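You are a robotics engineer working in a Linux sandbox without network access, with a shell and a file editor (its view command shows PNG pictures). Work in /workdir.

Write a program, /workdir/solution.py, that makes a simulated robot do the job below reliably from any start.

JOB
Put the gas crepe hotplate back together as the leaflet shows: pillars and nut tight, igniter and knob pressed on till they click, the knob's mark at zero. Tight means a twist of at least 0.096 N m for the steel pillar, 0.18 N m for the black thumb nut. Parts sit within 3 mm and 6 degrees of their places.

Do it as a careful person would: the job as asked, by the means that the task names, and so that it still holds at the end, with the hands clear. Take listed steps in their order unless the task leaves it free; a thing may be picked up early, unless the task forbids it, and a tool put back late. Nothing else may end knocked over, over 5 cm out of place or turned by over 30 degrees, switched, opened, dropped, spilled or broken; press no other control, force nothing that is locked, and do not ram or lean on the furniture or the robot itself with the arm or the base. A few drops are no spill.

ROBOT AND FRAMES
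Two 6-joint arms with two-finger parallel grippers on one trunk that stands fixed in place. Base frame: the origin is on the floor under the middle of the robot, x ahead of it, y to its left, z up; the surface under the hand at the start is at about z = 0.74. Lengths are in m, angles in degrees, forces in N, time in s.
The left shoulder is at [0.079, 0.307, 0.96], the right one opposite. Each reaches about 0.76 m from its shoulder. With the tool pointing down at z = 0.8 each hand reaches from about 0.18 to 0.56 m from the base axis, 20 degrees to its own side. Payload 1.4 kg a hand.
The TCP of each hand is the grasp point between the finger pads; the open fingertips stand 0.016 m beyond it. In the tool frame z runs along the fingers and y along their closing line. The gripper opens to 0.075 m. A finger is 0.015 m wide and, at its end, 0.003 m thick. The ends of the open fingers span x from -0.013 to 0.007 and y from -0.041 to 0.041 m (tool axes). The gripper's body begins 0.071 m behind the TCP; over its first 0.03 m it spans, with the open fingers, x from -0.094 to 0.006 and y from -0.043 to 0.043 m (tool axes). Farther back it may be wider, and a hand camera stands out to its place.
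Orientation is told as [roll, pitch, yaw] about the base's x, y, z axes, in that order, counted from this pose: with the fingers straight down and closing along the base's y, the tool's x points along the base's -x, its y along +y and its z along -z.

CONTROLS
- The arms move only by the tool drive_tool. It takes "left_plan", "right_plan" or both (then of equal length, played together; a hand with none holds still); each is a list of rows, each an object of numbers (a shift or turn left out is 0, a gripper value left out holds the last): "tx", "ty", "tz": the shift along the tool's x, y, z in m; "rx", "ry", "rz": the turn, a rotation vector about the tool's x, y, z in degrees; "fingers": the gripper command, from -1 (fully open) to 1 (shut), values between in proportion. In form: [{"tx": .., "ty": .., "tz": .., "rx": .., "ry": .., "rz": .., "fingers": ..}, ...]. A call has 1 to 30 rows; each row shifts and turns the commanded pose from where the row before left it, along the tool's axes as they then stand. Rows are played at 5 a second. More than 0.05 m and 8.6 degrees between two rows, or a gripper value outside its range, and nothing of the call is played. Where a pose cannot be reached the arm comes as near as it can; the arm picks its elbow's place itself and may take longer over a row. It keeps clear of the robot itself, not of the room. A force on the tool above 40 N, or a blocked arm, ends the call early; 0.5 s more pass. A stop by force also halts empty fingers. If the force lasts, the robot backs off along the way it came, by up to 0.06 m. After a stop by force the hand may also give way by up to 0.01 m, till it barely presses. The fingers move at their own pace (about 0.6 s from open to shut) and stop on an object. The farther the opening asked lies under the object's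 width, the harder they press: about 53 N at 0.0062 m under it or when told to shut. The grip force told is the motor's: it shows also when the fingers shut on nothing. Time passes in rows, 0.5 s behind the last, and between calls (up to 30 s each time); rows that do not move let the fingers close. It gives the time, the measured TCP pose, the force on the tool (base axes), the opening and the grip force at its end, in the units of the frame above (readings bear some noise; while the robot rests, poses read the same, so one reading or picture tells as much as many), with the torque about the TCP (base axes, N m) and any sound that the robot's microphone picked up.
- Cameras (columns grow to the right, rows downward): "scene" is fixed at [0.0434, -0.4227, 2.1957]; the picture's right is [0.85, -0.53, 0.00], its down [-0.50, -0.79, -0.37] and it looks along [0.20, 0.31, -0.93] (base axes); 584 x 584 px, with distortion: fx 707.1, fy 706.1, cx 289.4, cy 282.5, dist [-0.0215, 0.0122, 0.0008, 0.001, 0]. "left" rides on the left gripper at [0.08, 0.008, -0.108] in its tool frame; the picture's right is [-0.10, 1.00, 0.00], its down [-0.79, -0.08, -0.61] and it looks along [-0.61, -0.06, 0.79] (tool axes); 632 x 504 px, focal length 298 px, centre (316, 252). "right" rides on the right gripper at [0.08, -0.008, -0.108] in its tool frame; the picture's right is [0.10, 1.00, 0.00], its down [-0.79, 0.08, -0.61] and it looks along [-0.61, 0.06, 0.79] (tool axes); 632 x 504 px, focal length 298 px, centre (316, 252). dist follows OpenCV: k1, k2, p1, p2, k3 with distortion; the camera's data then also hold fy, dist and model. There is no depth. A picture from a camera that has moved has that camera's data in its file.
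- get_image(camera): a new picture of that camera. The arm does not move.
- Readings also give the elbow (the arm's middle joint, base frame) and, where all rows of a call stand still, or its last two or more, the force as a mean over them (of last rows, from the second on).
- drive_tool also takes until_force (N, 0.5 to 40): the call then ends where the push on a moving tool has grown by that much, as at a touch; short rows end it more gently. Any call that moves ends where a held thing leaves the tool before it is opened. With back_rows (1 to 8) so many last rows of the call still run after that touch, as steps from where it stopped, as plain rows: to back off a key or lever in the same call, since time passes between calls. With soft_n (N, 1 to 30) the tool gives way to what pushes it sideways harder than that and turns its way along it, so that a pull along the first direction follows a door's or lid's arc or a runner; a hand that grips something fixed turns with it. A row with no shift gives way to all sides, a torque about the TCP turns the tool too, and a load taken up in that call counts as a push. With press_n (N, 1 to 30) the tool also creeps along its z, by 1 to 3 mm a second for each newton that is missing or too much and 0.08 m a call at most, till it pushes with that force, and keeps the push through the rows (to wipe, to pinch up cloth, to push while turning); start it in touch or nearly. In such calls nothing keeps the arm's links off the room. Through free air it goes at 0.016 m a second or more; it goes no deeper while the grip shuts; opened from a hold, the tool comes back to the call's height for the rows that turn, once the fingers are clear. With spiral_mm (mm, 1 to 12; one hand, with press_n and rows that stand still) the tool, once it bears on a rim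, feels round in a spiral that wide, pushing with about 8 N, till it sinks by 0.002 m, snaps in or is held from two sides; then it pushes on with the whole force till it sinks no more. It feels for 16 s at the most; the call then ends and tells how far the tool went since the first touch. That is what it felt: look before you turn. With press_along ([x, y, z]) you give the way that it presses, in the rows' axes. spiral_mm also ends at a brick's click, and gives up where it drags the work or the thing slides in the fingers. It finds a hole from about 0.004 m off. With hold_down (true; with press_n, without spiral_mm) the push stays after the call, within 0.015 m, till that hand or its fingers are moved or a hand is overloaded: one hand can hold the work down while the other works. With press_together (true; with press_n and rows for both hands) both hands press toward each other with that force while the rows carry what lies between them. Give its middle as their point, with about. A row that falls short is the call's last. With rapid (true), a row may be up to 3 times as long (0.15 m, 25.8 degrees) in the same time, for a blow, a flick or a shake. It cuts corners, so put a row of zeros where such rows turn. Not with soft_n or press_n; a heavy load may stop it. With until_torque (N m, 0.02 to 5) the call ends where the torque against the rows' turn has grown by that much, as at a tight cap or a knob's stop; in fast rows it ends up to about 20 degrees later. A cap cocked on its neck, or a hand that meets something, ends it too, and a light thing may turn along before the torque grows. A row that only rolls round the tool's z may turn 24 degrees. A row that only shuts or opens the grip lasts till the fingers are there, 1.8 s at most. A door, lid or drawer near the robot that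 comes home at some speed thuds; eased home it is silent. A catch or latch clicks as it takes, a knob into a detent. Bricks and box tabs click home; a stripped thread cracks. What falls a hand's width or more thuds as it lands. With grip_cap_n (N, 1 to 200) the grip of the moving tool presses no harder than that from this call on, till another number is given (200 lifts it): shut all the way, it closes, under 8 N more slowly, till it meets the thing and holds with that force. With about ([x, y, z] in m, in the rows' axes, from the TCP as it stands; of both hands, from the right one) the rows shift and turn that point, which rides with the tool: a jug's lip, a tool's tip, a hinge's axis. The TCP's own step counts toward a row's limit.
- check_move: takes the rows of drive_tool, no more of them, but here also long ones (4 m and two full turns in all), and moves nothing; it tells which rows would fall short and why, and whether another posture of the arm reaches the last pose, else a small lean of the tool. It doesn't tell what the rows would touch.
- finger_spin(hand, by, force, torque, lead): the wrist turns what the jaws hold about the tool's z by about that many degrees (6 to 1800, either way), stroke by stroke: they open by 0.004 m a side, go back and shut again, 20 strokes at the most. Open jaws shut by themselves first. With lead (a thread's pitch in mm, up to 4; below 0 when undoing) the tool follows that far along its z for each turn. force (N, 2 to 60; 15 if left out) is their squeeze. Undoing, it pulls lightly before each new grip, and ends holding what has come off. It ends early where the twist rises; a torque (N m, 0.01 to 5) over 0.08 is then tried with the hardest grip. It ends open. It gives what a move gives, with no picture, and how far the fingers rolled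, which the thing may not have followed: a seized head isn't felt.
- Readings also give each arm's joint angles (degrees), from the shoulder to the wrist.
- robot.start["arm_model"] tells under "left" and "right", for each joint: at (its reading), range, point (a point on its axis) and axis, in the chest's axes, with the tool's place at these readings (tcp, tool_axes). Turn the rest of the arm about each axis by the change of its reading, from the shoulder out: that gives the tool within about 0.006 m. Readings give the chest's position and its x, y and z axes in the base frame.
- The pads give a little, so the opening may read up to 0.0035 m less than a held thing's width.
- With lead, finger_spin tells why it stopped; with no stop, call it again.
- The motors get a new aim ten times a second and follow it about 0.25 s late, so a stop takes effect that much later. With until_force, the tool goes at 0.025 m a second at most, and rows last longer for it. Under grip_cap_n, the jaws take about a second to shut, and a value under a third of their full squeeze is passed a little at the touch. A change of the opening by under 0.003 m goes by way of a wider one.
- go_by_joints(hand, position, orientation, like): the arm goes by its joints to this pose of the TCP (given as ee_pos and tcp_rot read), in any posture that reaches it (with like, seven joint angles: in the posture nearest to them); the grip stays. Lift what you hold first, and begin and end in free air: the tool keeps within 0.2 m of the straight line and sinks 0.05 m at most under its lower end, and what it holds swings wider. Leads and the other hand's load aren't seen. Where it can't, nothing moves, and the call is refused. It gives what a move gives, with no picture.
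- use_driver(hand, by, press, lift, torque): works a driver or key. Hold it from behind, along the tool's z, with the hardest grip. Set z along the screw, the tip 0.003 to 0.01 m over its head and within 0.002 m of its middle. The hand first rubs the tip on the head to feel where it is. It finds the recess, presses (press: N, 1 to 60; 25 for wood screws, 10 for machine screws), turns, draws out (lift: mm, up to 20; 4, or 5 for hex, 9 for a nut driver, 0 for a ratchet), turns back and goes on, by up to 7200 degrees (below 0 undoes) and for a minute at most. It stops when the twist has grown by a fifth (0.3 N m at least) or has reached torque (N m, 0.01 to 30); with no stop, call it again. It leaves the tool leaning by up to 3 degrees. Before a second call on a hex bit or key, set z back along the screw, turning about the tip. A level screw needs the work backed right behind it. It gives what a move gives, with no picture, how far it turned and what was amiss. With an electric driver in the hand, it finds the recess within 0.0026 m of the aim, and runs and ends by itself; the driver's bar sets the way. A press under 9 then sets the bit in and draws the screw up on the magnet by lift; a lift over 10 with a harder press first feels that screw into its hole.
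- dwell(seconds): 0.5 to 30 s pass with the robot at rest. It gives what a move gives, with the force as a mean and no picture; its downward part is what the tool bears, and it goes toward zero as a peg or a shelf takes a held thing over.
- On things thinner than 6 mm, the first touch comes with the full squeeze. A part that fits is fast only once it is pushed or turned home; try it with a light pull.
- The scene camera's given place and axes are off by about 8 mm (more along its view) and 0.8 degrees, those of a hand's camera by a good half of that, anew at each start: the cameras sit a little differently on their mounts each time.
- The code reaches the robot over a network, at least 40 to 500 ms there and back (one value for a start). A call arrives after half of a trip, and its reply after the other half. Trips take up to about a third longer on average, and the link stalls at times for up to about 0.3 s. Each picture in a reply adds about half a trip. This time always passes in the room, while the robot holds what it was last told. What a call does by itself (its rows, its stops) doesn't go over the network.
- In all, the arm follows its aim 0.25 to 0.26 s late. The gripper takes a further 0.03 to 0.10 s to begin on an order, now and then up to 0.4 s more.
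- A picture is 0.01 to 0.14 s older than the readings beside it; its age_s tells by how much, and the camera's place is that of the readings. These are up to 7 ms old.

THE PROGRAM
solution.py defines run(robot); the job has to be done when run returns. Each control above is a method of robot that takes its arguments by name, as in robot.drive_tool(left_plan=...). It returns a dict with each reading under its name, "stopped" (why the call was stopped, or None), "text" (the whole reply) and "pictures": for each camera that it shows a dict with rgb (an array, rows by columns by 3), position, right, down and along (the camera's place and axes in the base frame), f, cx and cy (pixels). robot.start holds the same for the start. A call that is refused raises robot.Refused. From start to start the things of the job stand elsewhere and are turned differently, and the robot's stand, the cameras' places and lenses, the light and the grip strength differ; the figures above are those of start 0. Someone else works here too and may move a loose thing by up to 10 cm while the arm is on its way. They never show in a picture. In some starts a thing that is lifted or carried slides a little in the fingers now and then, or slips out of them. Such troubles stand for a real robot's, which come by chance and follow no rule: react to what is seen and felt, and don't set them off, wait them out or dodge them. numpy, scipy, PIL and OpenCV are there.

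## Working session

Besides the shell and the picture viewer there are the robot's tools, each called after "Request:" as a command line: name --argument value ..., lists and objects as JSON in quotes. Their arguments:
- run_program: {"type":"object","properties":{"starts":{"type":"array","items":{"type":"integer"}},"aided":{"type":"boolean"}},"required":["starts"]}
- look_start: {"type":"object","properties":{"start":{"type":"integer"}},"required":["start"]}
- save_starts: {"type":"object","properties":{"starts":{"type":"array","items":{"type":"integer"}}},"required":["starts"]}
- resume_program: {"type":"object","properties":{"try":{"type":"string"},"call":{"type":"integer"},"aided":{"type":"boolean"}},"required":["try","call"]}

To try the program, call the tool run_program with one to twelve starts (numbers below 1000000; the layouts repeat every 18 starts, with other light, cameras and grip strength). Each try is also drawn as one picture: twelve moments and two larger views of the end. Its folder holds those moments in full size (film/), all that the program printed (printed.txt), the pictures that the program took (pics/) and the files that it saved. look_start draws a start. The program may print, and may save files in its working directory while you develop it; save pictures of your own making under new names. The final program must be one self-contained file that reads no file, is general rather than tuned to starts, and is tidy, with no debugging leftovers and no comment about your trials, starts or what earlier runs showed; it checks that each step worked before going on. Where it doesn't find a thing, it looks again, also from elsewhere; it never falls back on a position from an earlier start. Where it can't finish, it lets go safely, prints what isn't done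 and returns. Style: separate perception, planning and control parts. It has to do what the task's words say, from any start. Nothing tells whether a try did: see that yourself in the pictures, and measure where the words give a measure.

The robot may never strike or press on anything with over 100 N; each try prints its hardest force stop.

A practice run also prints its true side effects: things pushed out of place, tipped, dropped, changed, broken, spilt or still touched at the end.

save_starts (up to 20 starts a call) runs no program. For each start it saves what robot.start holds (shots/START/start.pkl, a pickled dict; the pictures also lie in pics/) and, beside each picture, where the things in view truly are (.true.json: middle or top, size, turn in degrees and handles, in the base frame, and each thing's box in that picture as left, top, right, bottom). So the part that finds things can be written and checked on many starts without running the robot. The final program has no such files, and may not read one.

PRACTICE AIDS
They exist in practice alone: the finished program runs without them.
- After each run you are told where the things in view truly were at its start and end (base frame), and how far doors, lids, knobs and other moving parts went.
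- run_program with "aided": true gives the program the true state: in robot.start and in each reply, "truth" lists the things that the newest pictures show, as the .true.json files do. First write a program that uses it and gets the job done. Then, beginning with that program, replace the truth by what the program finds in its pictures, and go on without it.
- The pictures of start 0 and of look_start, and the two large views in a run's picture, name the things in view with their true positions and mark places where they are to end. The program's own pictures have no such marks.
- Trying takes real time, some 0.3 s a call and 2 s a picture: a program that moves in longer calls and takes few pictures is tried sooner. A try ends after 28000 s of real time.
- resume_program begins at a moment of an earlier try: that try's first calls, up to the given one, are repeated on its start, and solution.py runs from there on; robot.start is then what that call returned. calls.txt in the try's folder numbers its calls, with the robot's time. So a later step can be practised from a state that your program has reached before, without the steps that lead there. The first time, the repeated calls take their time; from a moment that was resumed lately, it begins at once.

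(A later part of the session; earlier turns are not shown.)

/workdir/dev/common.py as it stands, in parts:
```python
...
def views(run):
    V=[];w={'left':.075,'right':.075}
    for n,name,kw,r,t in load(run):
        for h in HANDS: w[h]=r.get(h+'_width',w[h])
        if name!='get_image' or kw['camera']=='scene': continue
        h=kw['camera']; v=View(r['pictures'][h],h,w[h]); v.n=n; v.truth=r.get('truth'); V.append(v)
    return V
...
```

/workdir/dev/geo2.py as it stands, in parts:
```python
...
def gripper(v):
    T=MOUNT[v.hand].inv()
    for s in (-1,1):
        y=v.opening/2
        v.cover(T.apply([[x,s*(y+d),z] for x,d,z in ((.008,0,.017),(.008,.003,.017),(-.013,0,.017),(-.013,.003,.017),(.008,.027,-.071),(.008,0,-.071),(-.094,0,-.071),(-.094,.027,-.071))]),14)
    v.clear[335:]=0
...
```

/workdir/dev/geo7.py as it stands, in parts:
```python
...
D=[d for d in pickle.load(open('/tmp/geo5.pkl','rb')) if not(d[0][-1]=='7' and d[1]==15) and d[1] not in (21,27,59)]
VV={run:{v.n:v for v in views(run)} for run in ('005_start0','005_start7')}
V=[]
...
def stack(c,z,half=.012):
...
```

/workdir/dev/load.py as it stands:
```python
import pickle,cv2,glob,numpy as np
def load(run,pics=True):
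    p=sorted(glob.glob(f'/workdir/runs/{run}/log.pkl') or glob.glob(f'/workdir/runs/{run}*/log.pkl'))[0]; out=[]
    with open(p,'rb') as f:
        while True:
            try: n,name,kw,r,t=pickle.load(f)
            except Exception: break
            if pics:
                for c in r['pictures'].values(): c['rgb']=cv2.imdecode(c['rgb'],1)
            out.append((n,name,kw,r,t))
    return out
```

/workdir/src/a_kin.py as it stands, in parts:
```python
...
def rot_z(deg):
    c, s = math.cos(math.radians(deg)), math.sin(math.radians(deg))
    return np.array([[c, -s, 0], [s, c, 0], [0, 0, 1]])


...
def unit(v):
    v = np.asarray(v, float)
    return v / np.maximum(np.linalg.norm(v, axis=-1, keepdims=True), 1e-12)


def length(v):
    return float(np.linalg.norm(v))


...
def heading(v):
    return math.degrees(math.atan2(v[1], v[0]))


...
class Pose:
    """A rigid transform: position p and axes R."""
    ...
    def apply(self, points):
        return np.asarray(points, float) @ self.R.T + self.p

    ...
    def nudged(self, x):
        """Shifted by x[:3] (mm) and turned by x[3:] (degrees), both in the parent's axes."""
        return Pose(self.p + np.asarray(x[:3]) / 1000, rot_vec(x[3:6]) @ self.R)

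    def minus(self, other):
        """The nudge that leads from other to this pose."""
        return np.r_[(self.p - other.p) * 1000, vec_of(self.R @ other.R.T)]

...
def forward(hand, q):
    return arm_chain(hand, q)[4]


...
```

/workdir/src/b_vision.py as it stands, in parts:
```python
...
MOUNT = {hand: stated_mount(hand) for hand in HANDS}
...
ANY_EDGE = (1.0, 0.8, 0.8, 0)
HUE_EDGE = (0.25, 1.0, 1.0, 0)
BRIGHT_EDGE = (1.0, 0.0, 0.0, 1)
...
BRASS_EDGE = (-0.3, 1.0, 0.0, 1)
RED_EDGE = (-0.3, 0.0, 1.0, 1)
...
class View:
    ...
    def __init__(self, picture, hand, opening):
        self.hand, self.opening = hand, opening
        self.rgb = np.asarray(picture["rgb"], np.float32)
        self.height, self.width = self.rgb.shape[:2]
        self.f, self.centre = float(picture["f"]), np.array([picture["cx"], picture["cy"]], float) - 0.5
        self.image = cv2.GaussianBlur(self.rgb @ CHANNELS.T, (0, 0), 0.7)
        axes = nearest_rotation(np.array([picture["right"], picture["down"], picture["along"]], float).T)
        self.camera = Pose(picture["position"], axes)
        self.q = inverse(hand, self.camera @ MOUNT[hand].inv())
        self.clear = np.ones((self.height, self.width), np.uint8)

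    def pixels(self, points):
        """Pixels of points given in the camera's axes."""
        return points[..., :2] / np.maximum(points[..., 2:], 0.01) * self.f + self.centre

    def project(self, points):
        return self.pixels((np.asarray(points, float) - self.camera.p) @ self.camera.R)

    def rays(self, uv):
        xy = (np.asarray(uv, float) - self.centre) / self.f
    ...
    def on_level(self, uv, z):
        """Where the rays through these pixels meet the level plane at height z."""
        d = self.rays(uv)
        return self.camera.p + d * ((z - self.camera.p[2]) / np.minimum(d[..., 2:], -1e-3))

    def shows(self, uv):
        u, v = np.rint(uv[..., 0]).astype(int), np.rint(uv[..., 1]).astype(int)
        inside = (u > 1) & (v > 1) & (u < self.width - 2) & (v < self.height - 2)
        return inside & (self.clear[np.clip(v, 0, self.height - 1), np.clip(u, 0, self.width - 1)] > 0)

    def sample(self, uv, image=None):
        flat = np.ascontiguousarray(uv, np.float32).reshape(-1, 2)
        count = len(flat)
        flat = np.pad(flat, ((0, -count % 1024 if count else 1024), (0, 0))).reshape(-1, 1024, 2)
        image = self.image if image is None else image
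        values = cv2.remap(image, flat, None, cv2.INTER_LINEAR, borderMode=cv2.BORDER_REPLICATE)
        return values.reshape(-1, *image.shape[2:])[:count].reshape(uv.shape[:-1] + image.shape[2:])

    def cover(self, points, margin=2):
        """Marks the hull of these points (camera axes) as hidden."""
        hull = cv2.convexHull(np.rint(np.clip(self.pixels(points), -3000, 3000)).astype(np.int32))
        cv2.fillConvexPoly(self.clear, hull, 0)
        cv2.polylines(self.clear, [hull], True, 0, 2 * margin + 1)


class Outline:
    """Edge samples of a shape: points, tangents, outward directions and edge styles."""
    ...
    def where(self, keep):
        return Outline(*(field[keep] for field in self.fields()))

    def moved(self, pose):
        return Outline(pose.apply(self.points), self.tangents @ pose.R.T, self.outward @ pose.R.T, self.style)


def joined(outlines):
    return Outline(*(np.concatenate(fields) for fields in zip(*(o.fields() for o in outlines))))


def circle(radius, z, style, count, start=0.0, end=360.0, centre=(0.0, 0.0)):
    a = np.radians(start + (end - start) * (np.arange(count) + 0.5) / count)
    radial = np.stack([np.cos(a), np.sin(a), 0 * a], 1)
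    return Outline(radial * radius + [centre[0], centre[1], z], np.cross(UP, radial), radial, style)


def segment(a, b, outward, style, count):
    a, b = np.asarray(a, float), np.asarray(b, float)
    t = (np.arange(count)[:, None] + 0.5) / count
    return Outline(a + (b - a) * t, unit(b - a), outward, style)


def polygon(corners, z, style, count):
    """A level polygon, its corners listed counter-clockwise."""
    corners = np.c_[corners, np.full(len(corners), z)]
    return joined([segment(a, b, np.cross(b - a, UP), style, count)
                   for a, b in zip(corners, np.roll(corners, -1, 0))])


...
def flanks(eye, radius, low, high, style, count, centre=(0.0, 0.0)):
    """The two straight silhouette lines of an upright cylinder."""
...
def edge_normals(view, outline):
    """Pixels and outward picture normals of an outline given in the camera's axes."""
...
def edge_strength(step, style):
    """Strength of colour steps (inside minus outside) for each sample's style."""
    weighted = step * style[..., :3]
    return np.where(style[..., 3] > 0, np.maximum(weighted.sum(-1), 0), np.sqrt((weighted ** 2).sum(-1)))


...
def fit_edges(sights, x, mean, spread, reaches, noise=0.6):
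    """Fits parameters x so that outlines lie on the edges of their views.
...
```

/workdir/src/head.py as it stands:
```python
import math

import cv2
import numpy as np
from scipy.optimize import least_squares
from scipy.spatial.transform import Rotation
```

View /workdir/view/a.png

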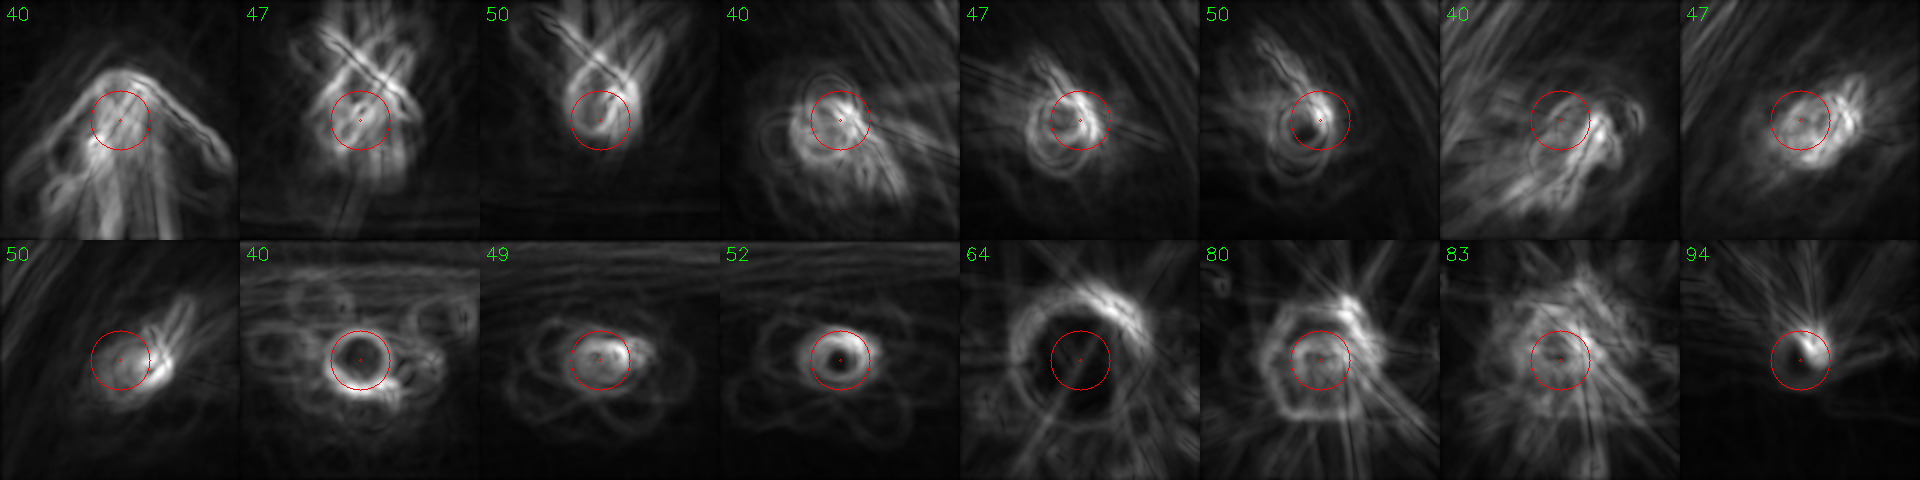

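```bash
cd /workdir/src && cat >> b_vision.py <<'EOF'

def edge_score(view, uv, normal, style, width, full=14.0):
    """For each sample, 0 to 1: is there an edge within about width pixels? NaN where hidden."""
    image = view.smooth(width)
    step = view.sample(uv - normal * width, image) - view.sample(uv + normal * width, image)
    return np.where(view.shows(uv), np.minimum(edge_strength(step, style) / full, 1), np.nan)


def placement_scores(view, outline, poses, width, unseen=0.3):
    """Mean edge score of an outline at each of many camera-from-shape poses."""
    R, p = np.array([pose.R for pose in poses]), np.array([pose.p for pose in poses])
    seen = SimpleNamespace(points=outline.points @ R.transpose(0, 2, 1) + p[:, None],
                           tangents=outline.tangents @ R.transpose(0, 2, 1),
                           outward=outline.outward @ R.transpose(0, 2, 1))
    uv, normal = edge_normals(view, seen)
    return np.nan_to_num(edge_score(view, uv, normal, outline.style, width), nan=unseen).mean(1)

EOF
python3 - <<'EOF'
import re
p='/workdir/src/b_vision.py'; s=open(p).read()
s=s.replace("""        self.clear = np.ones((self.height, self.width), np.uint8)
""","""        self.clear = np.ones((self.height, self.width), np.uint8)
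        self.blurred = {}

    def smooth(self, width):
        if width <= 1.5:
            return self.image
        if width not in self.blurred:
            self.blurred[width] = cv2.GaussianBlur(self.image, (0, 0), width / 3)
        return self.blurred[width]
""")
open(p,'w').write(s)
p='/workdir/src/head.py'; s=open(p).read()
s=s.replace("import math\n","import itertools\nimport math\nfrom types import SimpleNamespace\n").replace("from scipy.optimize import least_squares\n","")
open(p,'w').write(s)
EOF
cat > c_shapes.py <<'EOF'
# ======================================================================================
# Perception: the shapes of the gripper and of the hotplate's body
# ======================================================================================

# The body's frame stands on the table under the centre post; its x points away from the red box.
PAN_RADIUS, PAN_WALL, PAN_FLOOR, PAN_RIM = 0.116, 0.1102, 0.040, 0.070
STUD_CIRCLE, STUD_TOP, PIN_TOP = 0.097, 0.050, 0.052
STUD_HEADINGS, PIN_HEADING = (0, 120, 240), 180
HEX_TOP, POST_TOP = 0.080, 0.094
BOX_FRONT, BOX_HALF_WIDTH, BOX_TOP = 0.1779, 0.036, 0.040
SPINDLE, SPINDLE_TOP = (-0.150, 0.0), 0.0535
YELLOW_ON_RED = (0.0, 1.0, -1.0, 1)


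def finger_outline(opening):
    """Silhouette of both fingers in the tool frame."""
    heights = np.array([10, 0, -10, -20, -35, -50]) / 1000
    thickness = np.array([3.47, 4.74, 6.04, 9.45, 14.75, 19.92]) / 1000
    parts = []
    for s in (-1, 1):
        y = s * (opening / 2 + 0.00108)
        parts.append(segment((-0.0221, y, 0.0013), (-0.0472, y, -0.0377), (0, -s, 0), ANY_EDGE, 14))
        outer = np.c_[0.0057 - 0.057 * heights, y + s * thickness, heights - 0.0027]
        parts += [segment(a, b, (0, s, 0), ANY_EDGE, 4) for a, b in zip(outer, outer[1:])]
        parts.append(segment((0.0027, y + s * 0.0006, 0.0193), (0.0027, y + s * 0.0014, 0.0193),
                             UP, (-1, -0.5, 0, 1), 2))
    return joined(parts)


def cover_gripper(view, mount, margin=3):
    to_camera = mount.inv()
    for s in (-1, 1):
        y = view.opening / 2
        tip = [(0.003, 0, 0.02), (0.003, 0.004, 0.02), (-0.012, 0, 0.016)]
        waist = [(0.007, 0.0075, -0.013), (0.007, 0, -0.013), (-0.033, 0, -0.013)]
        root = [(0.009, 0.022, -0.053), (0.011, 0.023, -0.075), (0.011, 0, -0.075), (-0.07, 0, -0.07)]
        for piece in (tip + waist, waist + root):
            view.cover(to_camera.apply([(x, s * (y + d), z) for x, d, z in piece]), margin)
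    view.cover(to_camera.apply(list(itertools.product((0.013, -0.09), (-0.066, 0.066), (-0.066, -0.12)))), margin)


def pan_hides(points, eye):
    """Which points (body frame) the pan's wall hides from the eye."""
    t = (PAN_RIM - points[:, 2]) / np.maximum(eye[2] - points[:, 2], 1e-3)
    crossing = np.linalg.norm((points + (eye - points) * t[:, None])[:, :2], axis=1)
    inside = np.linalg.norm(points[:, :2], axis=1) < PAN_RADIUS - 0.001
    return (points[:, 2] < PAN_RIM - 0.001) & np.where(inside, crossing > PAN_WALL, crossing < PAN_RADIUS + 0.003)


def rim_outline():
    return circle(PAN_RADIUS, PAN_RIM, HUE_EDGE, 120)


def pan_outline(eye, bare):
    """The round features of the body; the post and the floor's edge only while the pan is bare."""
    parts, toward = [rim_outline()], heading(eye)
    if bare:
        parts.append(circle(PAN_WALL, 0.0404, BRIGHT_EDGE, 24, toward + 125, toward + 235))
        if length(eye[:2]) > 0.03:
            parts += [flanks(eye, 0.006, 0.043, 0.058, BRASS_EDGE, 5), flanks(eye, 0.0027, 0.087, 0.092, BRASS_EDGE, 2),
                      circle(0.006, 0.0404, BRASS_EDGE, 5, toward - 60, toward + 60),
                      circle(0.0024, 0.0938, BRASS_EDGE, 4, toward + 120, toward + 240)]
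    outline = joined(parts)
    return outline.where(~pan_hides(outline.points, eye))


def box_outline(eye):
    """The red box with its white marks and the knob's spindle."""
    ring = circle(1.0, 0.0, BRIGHT_EDGE, 10)
    oval = [0.0047, 0.0033, 1.0]
    parts = [polygon([(-0.1567, -0.0273), (-0.1505, -0.0323), (-0.1367, -0.0273), (-0.1505, -0.0223)], BOX_TOP, BRIGHT_EDGE, 3),
             polygon([(-0.1553, 0.0272), (-0.1512, 0.0242), (-0.1436, 0.0272), (-0.1512, 0.0302)], BOX_TOP, BRIGHT_EDGE, 2),
             Outline(ring.points * oval + [-0.1736, 0, BOX_TOP], unit(ring.tangents * oval), ring.outward, BRIGHT_EDGE)]
    if eye[0] > -BOX_FRONT:
        parts.append(segment((-BOX_FRONT, -0.032, BOX_TOP), (-BOX_FRONT, 0.032, BOX_TOP), (-1, 0, 0), RED_EDGE, 12))
    for s in (-1, 1):
        if eye[1] * s < BOX_HALF_WIDTH - 0.005:
            y = s * BOX_HALF_WIDTH
            parts.append(segment((-0.174, y, BOX_TOP), (-0.13, y, BOX_TOP), (0, s, 0), RED_EDGE, 10))
    toward = heading(eye[:2] - SPINDLE)
    parts += [flanks(eye, 0.0033, 0.047, 0.052, YELLOW_ON_RED, 2, SPINDLE),
              circle(0.0033, SPINDLE_TOP, YELLOW_ON_RED, 5, toward + 110, toward + 250, SPINDLE)]
    outline = joined(parts)
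    return outline.where(~pan_hides(outline.points, eye))


def find_red_box(view, table):
    """Where the largest patch of the box's red lies in this view, or None."""
    r, g, b = np.moveaxis(cv2.GaussianBlur(view.rgb, (0, 0), 1.5) + 4, -1, 0)
    red = ((r > 1.55 * g) & (r - g > 18) & (g - b < 0.3 * (r - g)) & (view.clear > 0)).astype(np.uint8)
    count, labels = cv2.connectedComponents(cv2.morphologyEx(red, cv2.MORPH_OPEN, np.ones((5, 5), np.uint8)))
    best, best_area = None, 0.0012
    for label in range(1, count):
        v, u = np.nonzero(labels == label)
        spots = view.on_level(np.c_[u, v], table + 0.03)
        depth = (spots - view.camera.p) @ view.camera.R[:, 2]
        area = float(((depth / view.f) ** 2).sum())
        if area > best_area and depth.max() < 0.9:
            best, best_area = np.median(spots, 0), area
    return best

EOF
cat > d_calib.py <<'EOF'
# ======================================================================================
# Perception: calibration of arms and cameras, and the pose of the hotplate's body
# ======================================================================================

NOMINAL_TABLE = 0.74
JOINT_SPREAD = [1.2, 0.8, 1.0, 2.2, 2.2, 2.5]
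MOUNT_SPREAD = [4.0, 3.0, 5.0, 0.4, 0.4, 0.3]
PICTURE_SPREAD = np.array([0.55, 0.55, 0.4, 0.13, 0.13, 0.15])


class Calibration:
    """Least-squares estimate of each arm's joint offsets and camera mount, of the table's
    height, and of the body's place. The body gets new unknowns whenever it may have moved.
    Lengths in the state are in mm, angles in degrees."""

    SLOT = {"left": 0, "right": 12}
    TABLE = 24

    def __init__(self):
        self.x = np.zeros(25)
        self.terms = []
        self.covariance = None
        self.body_slot = None
        self.bare = True
        spread = np.r_[JOINT_SPREAD, MOUNT_SPREAD, JOINT_SPREAD, MOUNT_SPREAD, 3.0]
        self.add(np.arange(25), lambda x: x / spread)

    def add(self, slots, residual):
        self.terms.append(SimpleNamespace(slots=np.asarray(slots), residual=residual, J=None, r=None))
        self.solve()

    def solve(self, afresh=False):
        """One Gauss-Newton step; terms keep their linearisation unless afresh."""
        H, b = np.zeros((len(self.x),) * 2), np.zeros(len(self.x))
        for term in self.terms:
            x = self.x[term.slots]
            if term.J is None or afresh:
                r = term.residual(x)
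                term.J = np.stack([(term.residual(x + d) - r) / 0.01 for d in np.eye(len(x)) * 0.01], 1)
                term.r = r - term.J @ x
            H[np.ix_(term.slots, term.slots)] += term.J.T @ term.J
            b[term.slots] += term.J.T @ term.r
        self.covariance = np.linalg.inv(H)
        self.x = -self.covariance @ b

    def arm_state(self, hand):
        return self.x[self.SLOT[hand]:self.SLOT[hand] + 12]

    def offsets(self, hand):
        return self.arm_state(hand)[:6]

    def mount(self, hand):
        return MOUNT[hand].nudged(self.arm_state(hand)[6:])

    @property
    def table(self):
        return NOMINAL_TABLE + self.x[self.TABLE] / 1000

    @staticmethod
    def body_pose(table, place):
        return Pose([place[0] / 1000, place[1] / 1000, NOMINAL_TABLE + table / 1000], rot_z(place[2]))

    @property
    def body(self):
        return self.body_pose(self.x[self.TABLE], self.x[self.body_slot:self.body_slot + 3])

    def put_body(self, pose, shift, turn):
        """The body now stands near this pose, within shift mm and turn degrees."""
        mean = np.array([pose.p[0] * 1000, pose.p[1] * 1000, pose.yaw])
        self.body_slot = len(self.x)
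        self.x = np.r_[self.x, mean]
        self.add(self.body_slot + np.arange(3), lambda x: (x - mean) / [shift, shift, turn])

    def loosen_body(self, shift, turn):
        """The body may have been nudged by about shift mm and turn degrees."""
        old, self.body_slot = self.body_slot, len(self.x)
        self.x = np.r_[self.x, self.x[old:old + 3]]
        self.add(np.r_[old:old + 3, self.body_slot:self.body_slot + 3],
                 lambda x: (x[3:] - x[:3]) / [shift, shift, turn])

    def place_view(self, view):
        """Gives the view its calibrated camera pose and masks the gripper."""
        view.mount = self.mount(view.hand)
        view.camera = forward(view.hand, view.q + self.offsets(view.hand)) @ view.mount
        view.clear[:] = 1
        cover_gripper(view, view.mount)
        return view

    def learn_mount(self, views):
        """Measures where the camera sits from the fingers' outline in views of one empty hand."""
        hand = views[0].hand
        for view in views:
            view.clear[:] = 1
        sights = [(view, lambda eye, w=view.opening: finger_outline(w), lambda x: MOUNT[hand].nudged(x).inv())
                  for view in views]
        guesses = [[x, y, z, 0, 0, 0] for x, y, z in itertools.product((-4, 4), (-3, 3), (-6, 6))]
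        fits = [fit_edges(sights[:2], guess, 0, MOUNT_SPREAD, (16, 10, 6, 4, 2)) for guess in guesses]
        x, information, agree, count = fit_edges(sights, max(fits, key=lambda f: f[2])[0], 0, MOUNT_SPREAD, (4, 3, 2))
        if agree > 0.6 * count:
            weights = self.weights(information, np.array([0.6, 0.4, 0.6, 0.3, 0.3, 0.2]))
            self.add(self.SLOT[hand] + np.arange(6, 12), lambda mount: weights @ (mount - x))
        for view in views:
            self.place_view(view)
        return agree > 0.6 * count

    @staticmethod
    def weights(information, noise):
        covariance = np.linalg.inv(information + np.eye(6) * 1e-4) + np.diag(noise ** 2)
        return np.linalg.cholesky(np.linalg.inv(covariance)).T

    def view_slots(self, hand):
        return np.r_[self.SLOT[hand]:self.SLOT[hand] + 12, self.TABLE, self.body_slot:self.body_slot + 3]

    def camera_on_body(self, hand, q, x):
        """The camera in the body's frame, drawn back to the stated TCP so that turns pivot there."""
        camera = forward(hand, q + x[:6]) @ MOUNT[hand].nudged(x[6:12])
        return self.body_pose(x[12], x[13:]).inv() @ camera @ MOUNT[hand].inv()

    def expectation(self, view):
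        """Where the view's camera should be on the body, and the covariance of that."""
        slots = self.view_slots(view.hand)
        x = self.x[slots]
        expected = self.camera_on_body(view.hand, view.q, x)
        J = np.stack([self.camera_on_body(view.hand, view.q, x + d).minus(expected) / 0.01
                      for d in np.eye(len(x)) * 0.01], 1)
        return expected, J @ self.covariance[np.ix_(slots, slots)] @ J.T + np.diag(PICTURE_SPREAD ** 2)

    def sight_body(self, view, learn=True, slack=0.0):
        """Fits the body in a view and corrects the view's camera pose. Tells whether it fitted.

        Slack is an extra uncertainty, in mm and half as many degrees, as under a load."""
        hand = view.hand
        expected, covariance = self.expectation(view)
        root = np.linalg.cholesky(covariance + np.diag([1, 1, 1, 0.25, 0.25, 0.25]) * slack ** 2)

        def place(z):
            return (expected.nudged(root @ z) @ MOUNT[hand]).inv()

        def pan(eye):
            return pan_outline(eye, self.bare)

        def whole(eye):
            return pan(eye) + box_outline(eye)

        z, unit_spread = np.zeros(6), np.full(6, 1.5)
        rim = rim_outline().points[::10]
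        doubt = max(np.abs(view.pixels(place(d).apply(rim)) - view.pixels(place(z).apply(rim))).mean() for d in np.eye(6))
        if doubt > 2.0:
            z = self.search_body(view, place, pan, doubt)
        z, information, agree, count = fit_edges([(view, whole, place)], z, 0, unit_spread, (4, 3, 2, 2), 0.5)
        if agree < max(25, 0.45 * count) or length(z) > 7:
            return False
        measured = expected.nudged(root @ z)
        if learn:
            inverse_root = np.linalg.inv(root)
            weights = self.weights(inverse_root.T @ information @ inverse_root, PICTURE_SPREAD)
            q = view.q
            self.add(self.view_slots(hand), lambda x: weights @ self.camera_on_body(hand, q, x).minus(measured))
        view.camera = self.body @ measured @ MOUNT[hand]
        return True

    @staticmethod
    def search_body(view, place, pan, doubt):
        """A wide search: first the round pan, then its turn from the red box."""
        guesses = np.random.default_rng(0).normal(size=(int(np.clip(doubt ** 2 * 6, 100, 2500)), 6)) * 1.3
        eye = place(np.zeros(6)).inv().p
        width = 4 if doubt > 6 else 2
        scores = placement_scores(view, pan(eye) + box_outline(eye), [place(z) for z in guesses], width)
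        reaches = (12, 8, 5, 3) if doubt > 6 else (6, 4, 3)
        fits = [fit_edges([(view, pan, place)], guesses[i], 0, np.full(6, 1.5), reaches) for i in np.argsort(-scores)[:4]]
        z, information = max(fits, key=lambda f: f[2] - 0.2 * f[0] @ f[0])[:2]
        loosest = np.linalg.eigh(information)[1][:, 0]
        turns = [z + loosest * (t - z @ loosest) for t in np.linspace(-4, 4, 81)]
        box = box_outline(place(z).inv().p)
        scores = placement_scores(view, box, [place(t) for t in turns], 1.5) - np.linspace(-4, 4, 81) ** 2 * 0.004
        return turns[int(np.argmax(scores))]

EOF
cd ../dev && cat > t_cal.py <<'EOF'
from common import *
import time
np.set_printoptions(precision=2,suppress=True,linewidth=170)
for run in ('005_start0','005_start7'):
    V=views(run); C=Calibration()
    for h in HANDS:
        t=time.time(); print(C.learn_mount([v for v in V if v.hand==h][:4]),C.arm_state(h),time.time()-t)
    for v in V: C.place_view(v)
    b=find_red_box(V[0],C.table); print(b)
    C.put_body(Pose(b+[.145,0,0]),15,6)
    for v in V[:10]+V[14:20]:
        t=time.time(); C.place_view(v); c0=v.camera; ok=C.sight_body(v); c1=v.camera; C.solve(True); C.place_view(v)
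        print(v.n,ok,(c1@v.mount.inv()).minus(c0@v.mount.inv()),(c1@v.mount.inv()).minus(v.camera@v.mount.inv()),'%.2f'%(time.time()-t))
    print(C.x, np.sqrt(np.diag(C.covariance)))
EOF
python3 t_cal.py
```

```text
True [ 0.    0.    0.    0.    0.    0.    4.73  0.36 -5.22 -0.11  0.32  0.07] 0.3412337303161621
True [ 0.    0.    0.    0.    0.    0.   -2.67 -1.29 -0.59  0.38  0.16 -0.21] 0.3464682102203369
[0.29 0.08 0.77]
3 True [ 3.24 -2.59 -0.84 -1.01 -0.47  0.43] [-0.06  0.01 -0.03 -0.01 -0.01  0.02] 0.61
6 True [-0.2   2.72  0.07  0.27  0.33 -1.9 ] [ 0.46  0.44 -0.19 -0.03  0.02  0.1 ] 0.07
9 True [ 0.42  0.07  0.16  0.03 -0.09 -0.25] [ 0.07  0.02  0.07  0.01 -0.01 -0.05] 0.08
12 True [ 2.59 -0.25 -1.76  0.23  0.24 -1.06] [ 0.61  0.2  -0.49  0.12  0.01  0.06] 0.08
15 True [-0.97 -0.52  1.21  0.02 -0.1   0.32] [ 0.05 -0.5   0.37 -0.01 -0.08  0.02] 0.09
18 True [ 0.87  1.   -0.25 -0.18  0.1   0.29] [ 0.73  1.18  0.15 -0.02  0.   -0.05] 0.10
21 True [-0.07 -0.41  0.04  0.16  0.08  0.14] [ 0.18 -0.46  0.1   0.13  0.06  0.02] 0.11
24 True [ 0.67 -0.85 -0.55 -0.05 -0.17 -0.06] [ 0.2  -0.5  -0.89 -0.02 -0.16 -0.  ] 0.11
27 True [-0.3   0.14 -0.33 -0.05  0.03  0.01] [-0.26  0.13 -0.27 -0.04  0.02  0.01] 0.12
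30 True [ 0.51  1.09 -0.35  0.18  0.01  0.32] [ 0.73  0.83 -0.29  0.13  0.03  0.14] 0.13
47 True [ 1.22  5.21 -0.58 -0.4  -1.92 -0.11] [ 0.01  0.1  -0.01 -0.01 -0.01  0.  ] 0.52
50 True [ 1.37 -1.05 -0.23 -0.23 -0.08 -0.04] [ 0.42 -0.35 -0.09 -0.05  0.   -0.03] 0.14
53 True [ 1.63 -1.92 -0.6  -0.17  0.03  0.01] [ 0.57 -0.75 -0.46 -0.    0.01 -0.04] 0.18
56 True [-0.82 -0.58 -0.29 -0.05 -0.    0.2 ] [-0.25 -0.04  0.09 -0.04 -0.    0.16] 0.20
59 True [ 1.39 -0.89 -0.27  0.04 -0.03  0.08] [ 0.66 -0.78 -0.22  0.04 -0.02 -0.03] 0.22
62 True [-0.21  0.31 -0.14  0.09 -0.09  0.01] [-0.27  0.13 -0.08  0.07 -0.09 -0.02] 0.23
[ -0.46   0.07   0.29  -1.23  -0.93  -2.26   4.62   0.66  -5.26   0.08   0.28   0.05   0.71   0.18   0.03  -1.21   1.86   0.3   -3.34  -1.23  -0.56   0.27   0.2   -0.23
   0.27 432.54  67.5   -2.19] [0.12 0.16 0.27 0.22 0.08 0.22 0.29 0.44 0.5  0.07 0.07 0.18 0.1  0.23 0.31 0.21 0.12 0.24 0.39 0.46 0.54 0.11 0.1  0.18 0.94 0.63 0.92 0.15]
True [ 0.    0.    0.    0.    0.    0.    3.44  1.81  2.7  -0.33  0.58  0.06] 0.5413839817047119
True [ 0.    0.    0.    0.    0.    0.   -5.7   4.04 10.76 -0.15 -0.12  0.22] 0.4903724193572998
[0.3  0.08 0.77]
3 True [ 9.45 -2.7   0.6  -0.73 -2.31  0.6 ] [ 0.05  0.2  -0.08 -0.01 -0.02 -0.02] 0.53
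6 True [ 0.79 -2.81 -0.26 -0.38 -0.26  1.93] [-0.15 -0.52 -0.12 -0.02 -0.01  0.07] 0.09
9 True [-1.07 -0.45  0.61  0.05  0.2   0.53] [ 0.07 -0.34 -0.05  0.03  0.02 -0.16] 0.10
12 True [ 1.48  0.36 -0.67  0.1   0.45 -1.3 ] [ 0.42  0.17 -0.17  0.05  0.1  -0.08] 0.10
15 True [-0.85 -0.98  0.6   0.21  0.15  0.53] [ 0.14 -0.62  0.09  0.04  0.04 -0.11] 0.11
18 True [ 0.36  0.8  -0.32  0.05  0.06 -0.06] [ 0.37  0.72  0.09  0.06  0.04 -0.1 ] 0.12
21 True [-0.21 -0.41 -0.24  0.21  0.09  0.11] [-0.16 -0.37 -0.08  0.17  0.07  0.01] 0.13
24 True [ 0.52 -0.42 -0.47 -0.12 -0.15 -0.08] [ 0.19 -0.2  -0.67 -0.09 -0.14 -0.03] 0.16
27 True [-0.14  0.38 -0.41  0.01  0.1  -0.01] [-0.08  0.31 -0.28  0.    0.08  0.01] 0.15
30 True [ 0.2   0.56 -0.05  0.11 -0.08  0.04] [ 0.32  0.43  0.02  0.08 -0.07 -0.06] 0.16
47 True [ 6.98 -8.58 -2.9  -1.59 -0.64 -1.77] [ 0.1  -0.03  0.01 -0.02  0.01 -0.01] 0.55
50 True [-0.95 -0.46  0.06 -0.28  0.3  -0.  ] [ 0.03  0.18 -0.   -0.08  0.07  0.09] 0.16
53 True [ 0.94 -1.57 -0.77 -0.11 -0.11  0.11] [ 0.34 -0.68 -0.56  0.01 -0.05  0.07] 0.12
56 True [-0.81 -0.47 -0.22  0.02  0.1   0.44] [-0.12  0.05  0.09  0.01  0.06  0.37] 0.12
59 True [ 0.81 -0.41 -0.06  0.15  0.05  0.03] [ 0.43 -0.37 -0.11  0.1   0.03 -0.01] 0.11
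62 True [ 0.37  0.1  -0.86 -0.15 -0.15 -0.17] [ 0.33 -0.03 -0.73 -0.11 -0.11 -0.11] 0.12
[  1.32  -0.06   0.03  -2.15   1.2    2.53   4.05   2.1    2.59  -0.29   0.59  -0.02  -0.79   0.12   0.61   0.26   1.91   0.7   -6.57   3.84  10.98  -0.36  -0.3    0.25
   0.9  451.84  67.36  -1.03] [0.11 0.16 0.27 0.21 0.07 0.23 0.29 0.47 0.5  0.07 0.07 0.19 0.1  0.21 0.29 0.2  0.11 0.23 0.38 0.44 0.54 0.11 0.1  0.18 0.94 0.58 0.87 0.14]
```

```bash
cd /workdir; ls; ls src dev runs; wc -l src/*.py dev/*.py; cat src/head.py src/a_kin.py
```

```text
dev
pics
runs
shots
solution.py
src
start0
view
dev:
common.py
ex1.py
ex2.py
ex3.py
fing.py
fing2.py
fit1.py
geo0.py
geo1.py
geo2.py
geo3.py
geo4.py
geo5.py
geo6.py
geo7.py
kin.py
kin0.py
load.py
pnp0.py
pnp1.py
rec.py
t_cal.py

runs:
002_start1
003_start0
004_start0
005_start0
005_start7

src:
a_kin.py
b_vision.py
c_shapes.py
d_calib.py
head.py
  174 src/a_kin.py
  243 src/b_vision.py
  101 src/c_shapes.py
  177 src/d_calib.py
    8 src/head.py
   28 dev/common.py
   23 dev/ex1.py
   22 dev/ex2.py
   37 dev/ex3.py
   19 dev/fing.py
   48 dev/fing2.py
   49 dev/fit1.py
   29 dev/geo0.py
   10 dev/geo1.py
   72 dev/geo2.py
   43 dev/geo3.py
   28 dev/geo4.py
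   16 dev/geo5.py
   34 dev/geo6.py
   30 dev/geo7.py
   35 dev/kin.py
   21 dev/kin0.py
   11 dev/load.py
   26 dev/pnp0.py
   52 dev/pnp1.py
   18 dev/rec.py
   14 dev/t_cal.py
 1368 total
import itertools
import math
from types import SimpleNamespace

import cv2
import numpy as np
from scipy.spatial.transform import Rotation

# ======================================================================================
# Geometry and kinematics
# ======================================================================================

UP = np.array([0.0, 0.0, 1.0])
TOOL_DOWN = np.diag([-1.0, 1.0, -1.0])
HANDS = ("left", "right")
SIDE = {"left": 1.0, "right": -1.0}
OTHER = {"left": "right", "right": "left"}
JOINT_RANGE = np.array([[-148, 173], [-88, 118], [2, 175], [-88, 88], [2, 178], [-118, 118]], float)
UPPER_ARM = 0.264
FOREARM = np.array([0.245, 0.0, 0.06])
FOREARM_LENGTH = float(np.linalg.norm(FOREARM))
FOREARM_BEND = math.degrees(math.atan2(FOREARM[2], FOREARM[0]))
WRIST_LINK = 0.074
WRIST_TO_TCP = np.array([0.044, 0.0, 0.1664])
MAX_OPENING = 0.075


def rot_x(deg):
    c, s = math.cos(math.radians(deg)), math.sin(math.radians(deg))
    return np.array([[1, 0, 0], [0, c, -s], [0, s, c]])


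def rot_y(deg):
    c, s = math.cos(math.radians(deg)), math.sin(math.radians(deg))
    return np.array([[c, 0, s], [0, 1, 0], [-s, 0, c]])


def rot_z(deg):
    c, s = math.cos(math.radians(deg)), math.sin(math.radians(deg))
    return np.array([[c, -s, 0], [s, c, 0], [0, 0, 1]])


def rot_vec(deg):
    """Rotation matrix of a rotation vector given in degrees."""
    return cv2.Rodrigues(np.radians(np.asarray(deg, float)))[0]


def vec_of(R):
    """Rotation vector, in degrees, of a rotation matrix."""
    return np.degrees(Rotation.from_matrix(R).as_rotvec())


def unit(v):
    v = np.asarray(v, float)
    return v / np.maximum(np.linalg.norm(v, axis=-1, keepdims=True), 1e-12)


def length(v):
    return float(np.linalg.norm(v))


def wrap(deg, period=360.0):
    return (deg + period / 2) % period - period / 2


def heading(v):
    return math.degrees(math.atan2(v[1], v[0]))


def bearing(deg):
    return np.array([math.cos(math.radians(deg)), math.sin(math.radians(deg)), 0.0])


def angle_between(a, b):
    return math.degrees(math.acos(float(np.clip(unit(a) @ unit(b), -1, 1))))


def turn_onto(a, b):
    """The smallest rotation that takes direction a to direction b."""
    return rot_vec(unit(np.cross(a, b)) * angle_between(a, b))


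class Pose:
    """A rigid transform: position p and axes R."""

    def __init__(self, p=(0.0, 0.0, 0.0), R=None):
        self.p = np.array(p, float)
        self.R = np.eye(3) if R is None else np.array(R, float)

    def __matmul__(self, other):
        return Pose(self.p + self.R @ other.p, self.R @ other.R)

    def inv(self):
        return Pose(-self.R.T @ self.p, self.R.T)

    def apply(self, points):
        return np.asarray(points, float) @ self.R.T + self.p

    def shifted(self, by):
        return Pose(self.p + by, self.R)

    def raised(self, by):
        return Pose(self.p + UP * by, self.R)

    def turned(self, R, about):
        return Pose(about + R @ (self.p - about), R @ self.R)

    def nudged(self, x):
        """Shifted by x[:3] (mm) and turned by x[3:] (degrees), both in the parent's axes."""
        return Pose(self.p + np.asarray(x[:3]) / 1000, rot_vec(x[3:6]) @ self.R)

    def minus(self, other):
        """The nudge that leads from other to this pose."""
        return np.r_[(self.p - other.p) * 1000, vec_of(self.R @ other.R.T)]

    def blend(self, other, t):
        return self.nudged(other.minus(self) * t)

    @property
    def yaw(self):
        return heading(self.R[:, 0])

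    @property
    def tilt(self):
        return angle_between(self.R[:, 2], UP)


def arm_base(hand):
    return np.array([0.06, 0.3 * SIDE[hand], 0.96])


def arm_chain(hand, q):
    """Shoulder, elbow, wrist pitch joint, wrist centre and tool pose for six joint angles."""
    s = SIDE[hand]
    swivel = rot_z(-s * q[0])
    shoulder = arm_base(hand) + swivel[:, 0] * 0.02
    elbow = shoulder + swivel @ rot_y(q[1])[:, 2] * UPPER_ARM
    knuckle = elbow + swivel @ rot_y(q[1] + q[2] - 90) @ FOREARM
    pitched = swivel @ rot_y(q[1] + q[2] + q[3] - 180)
    wrist = knuckle - pitched[:, 2] * WRIST_LINK
    R = pitched @ rot_x(s * (q[4] - 90)) @ rot_z(s * q[5]) @ TOOL_DOWN
    return shoulder, elbow, knuckle, wrist, Pose(wrist + R @ WRIST_TO_TCP, R)


def forward(hand, q):
    return arm_chain(hand, q)[4]


def inverse(hand, tool):
    """Joint angles (elbow up) for a tool pose; a pose too far off gives the stretched arm."""
    s = SIDE[hand]
    w = tool.p - tool.R @ WRIST_TO_TCP - arm_base(hand)
    swivel = heading(w)
    M = rot_z(-swivel) @ tool.R @ TOOL_DOWN
    pitch = math.degrees(math.atan2(M[0, 2], M[2, 2]))
    lean = -math.degrees(math.asin(float(np.clip(M[1, 2], -1, 1))))
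    roll = math.degrees(math.atan2(M[1, 0], M[1, 1]))
    ahead = math.hypot(w[0], w[1]) - 0.02 + WRIST_LINK * math.sin(math.radians(pitch))
    above = w[2] + WRIST_LINK * math.cos(math.radians(pitch))
    c = (ahead ** 2 + above ** 2 - UPPER_ARM ** 2 - FOREARM_LENGTH ** 2) / (2 * UPPER_ARM * FOREARM_LENGTH)
    c = min(1.0, max(-1.0, c))
    bend = math.acos(c)
    q2 = math.degrees(math.atan2(ahead, above)
                      - math.atan2(FOREARM_LENGTH * math.sin(bend), UPPER_ARM + FOREARM_LENGTH * c))
    q3 = math.degrees(bend) + FOREARM_BEND
    return np.array([-s * swivel, q2, q3, pitch + 180 - q2 - q3, 90 + s * lean, s * roll])


def joint_margin(q):
    """Degrees left to the nearest joint limit or to the stretched elbow."""
    return float(min((q - JOINT_RANGE[:, 0]).min(), (JOINT_RANGE[:, 1] - q).min(), (q[2] - FOREARM_BEND - 8) / 2))


def read_pose(reply, hand):
    roll, pitch, yaw = reply[hand + "_tcp_rot"]
    return Pose(reply[hand + "_ee_pos"], rot_z(yaw) @ rot_y(pitch) @ rot_x(roll) @ TOOL_DOWN)


def tool_axes(yaw, lean=0.0):
    """Axes of a tool whose fingers lean by so many degrees from straight down toward the heading yaw."""
    return rot_z(yaw) @ rot_y(-lean) @ TOOL_DOWN
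```

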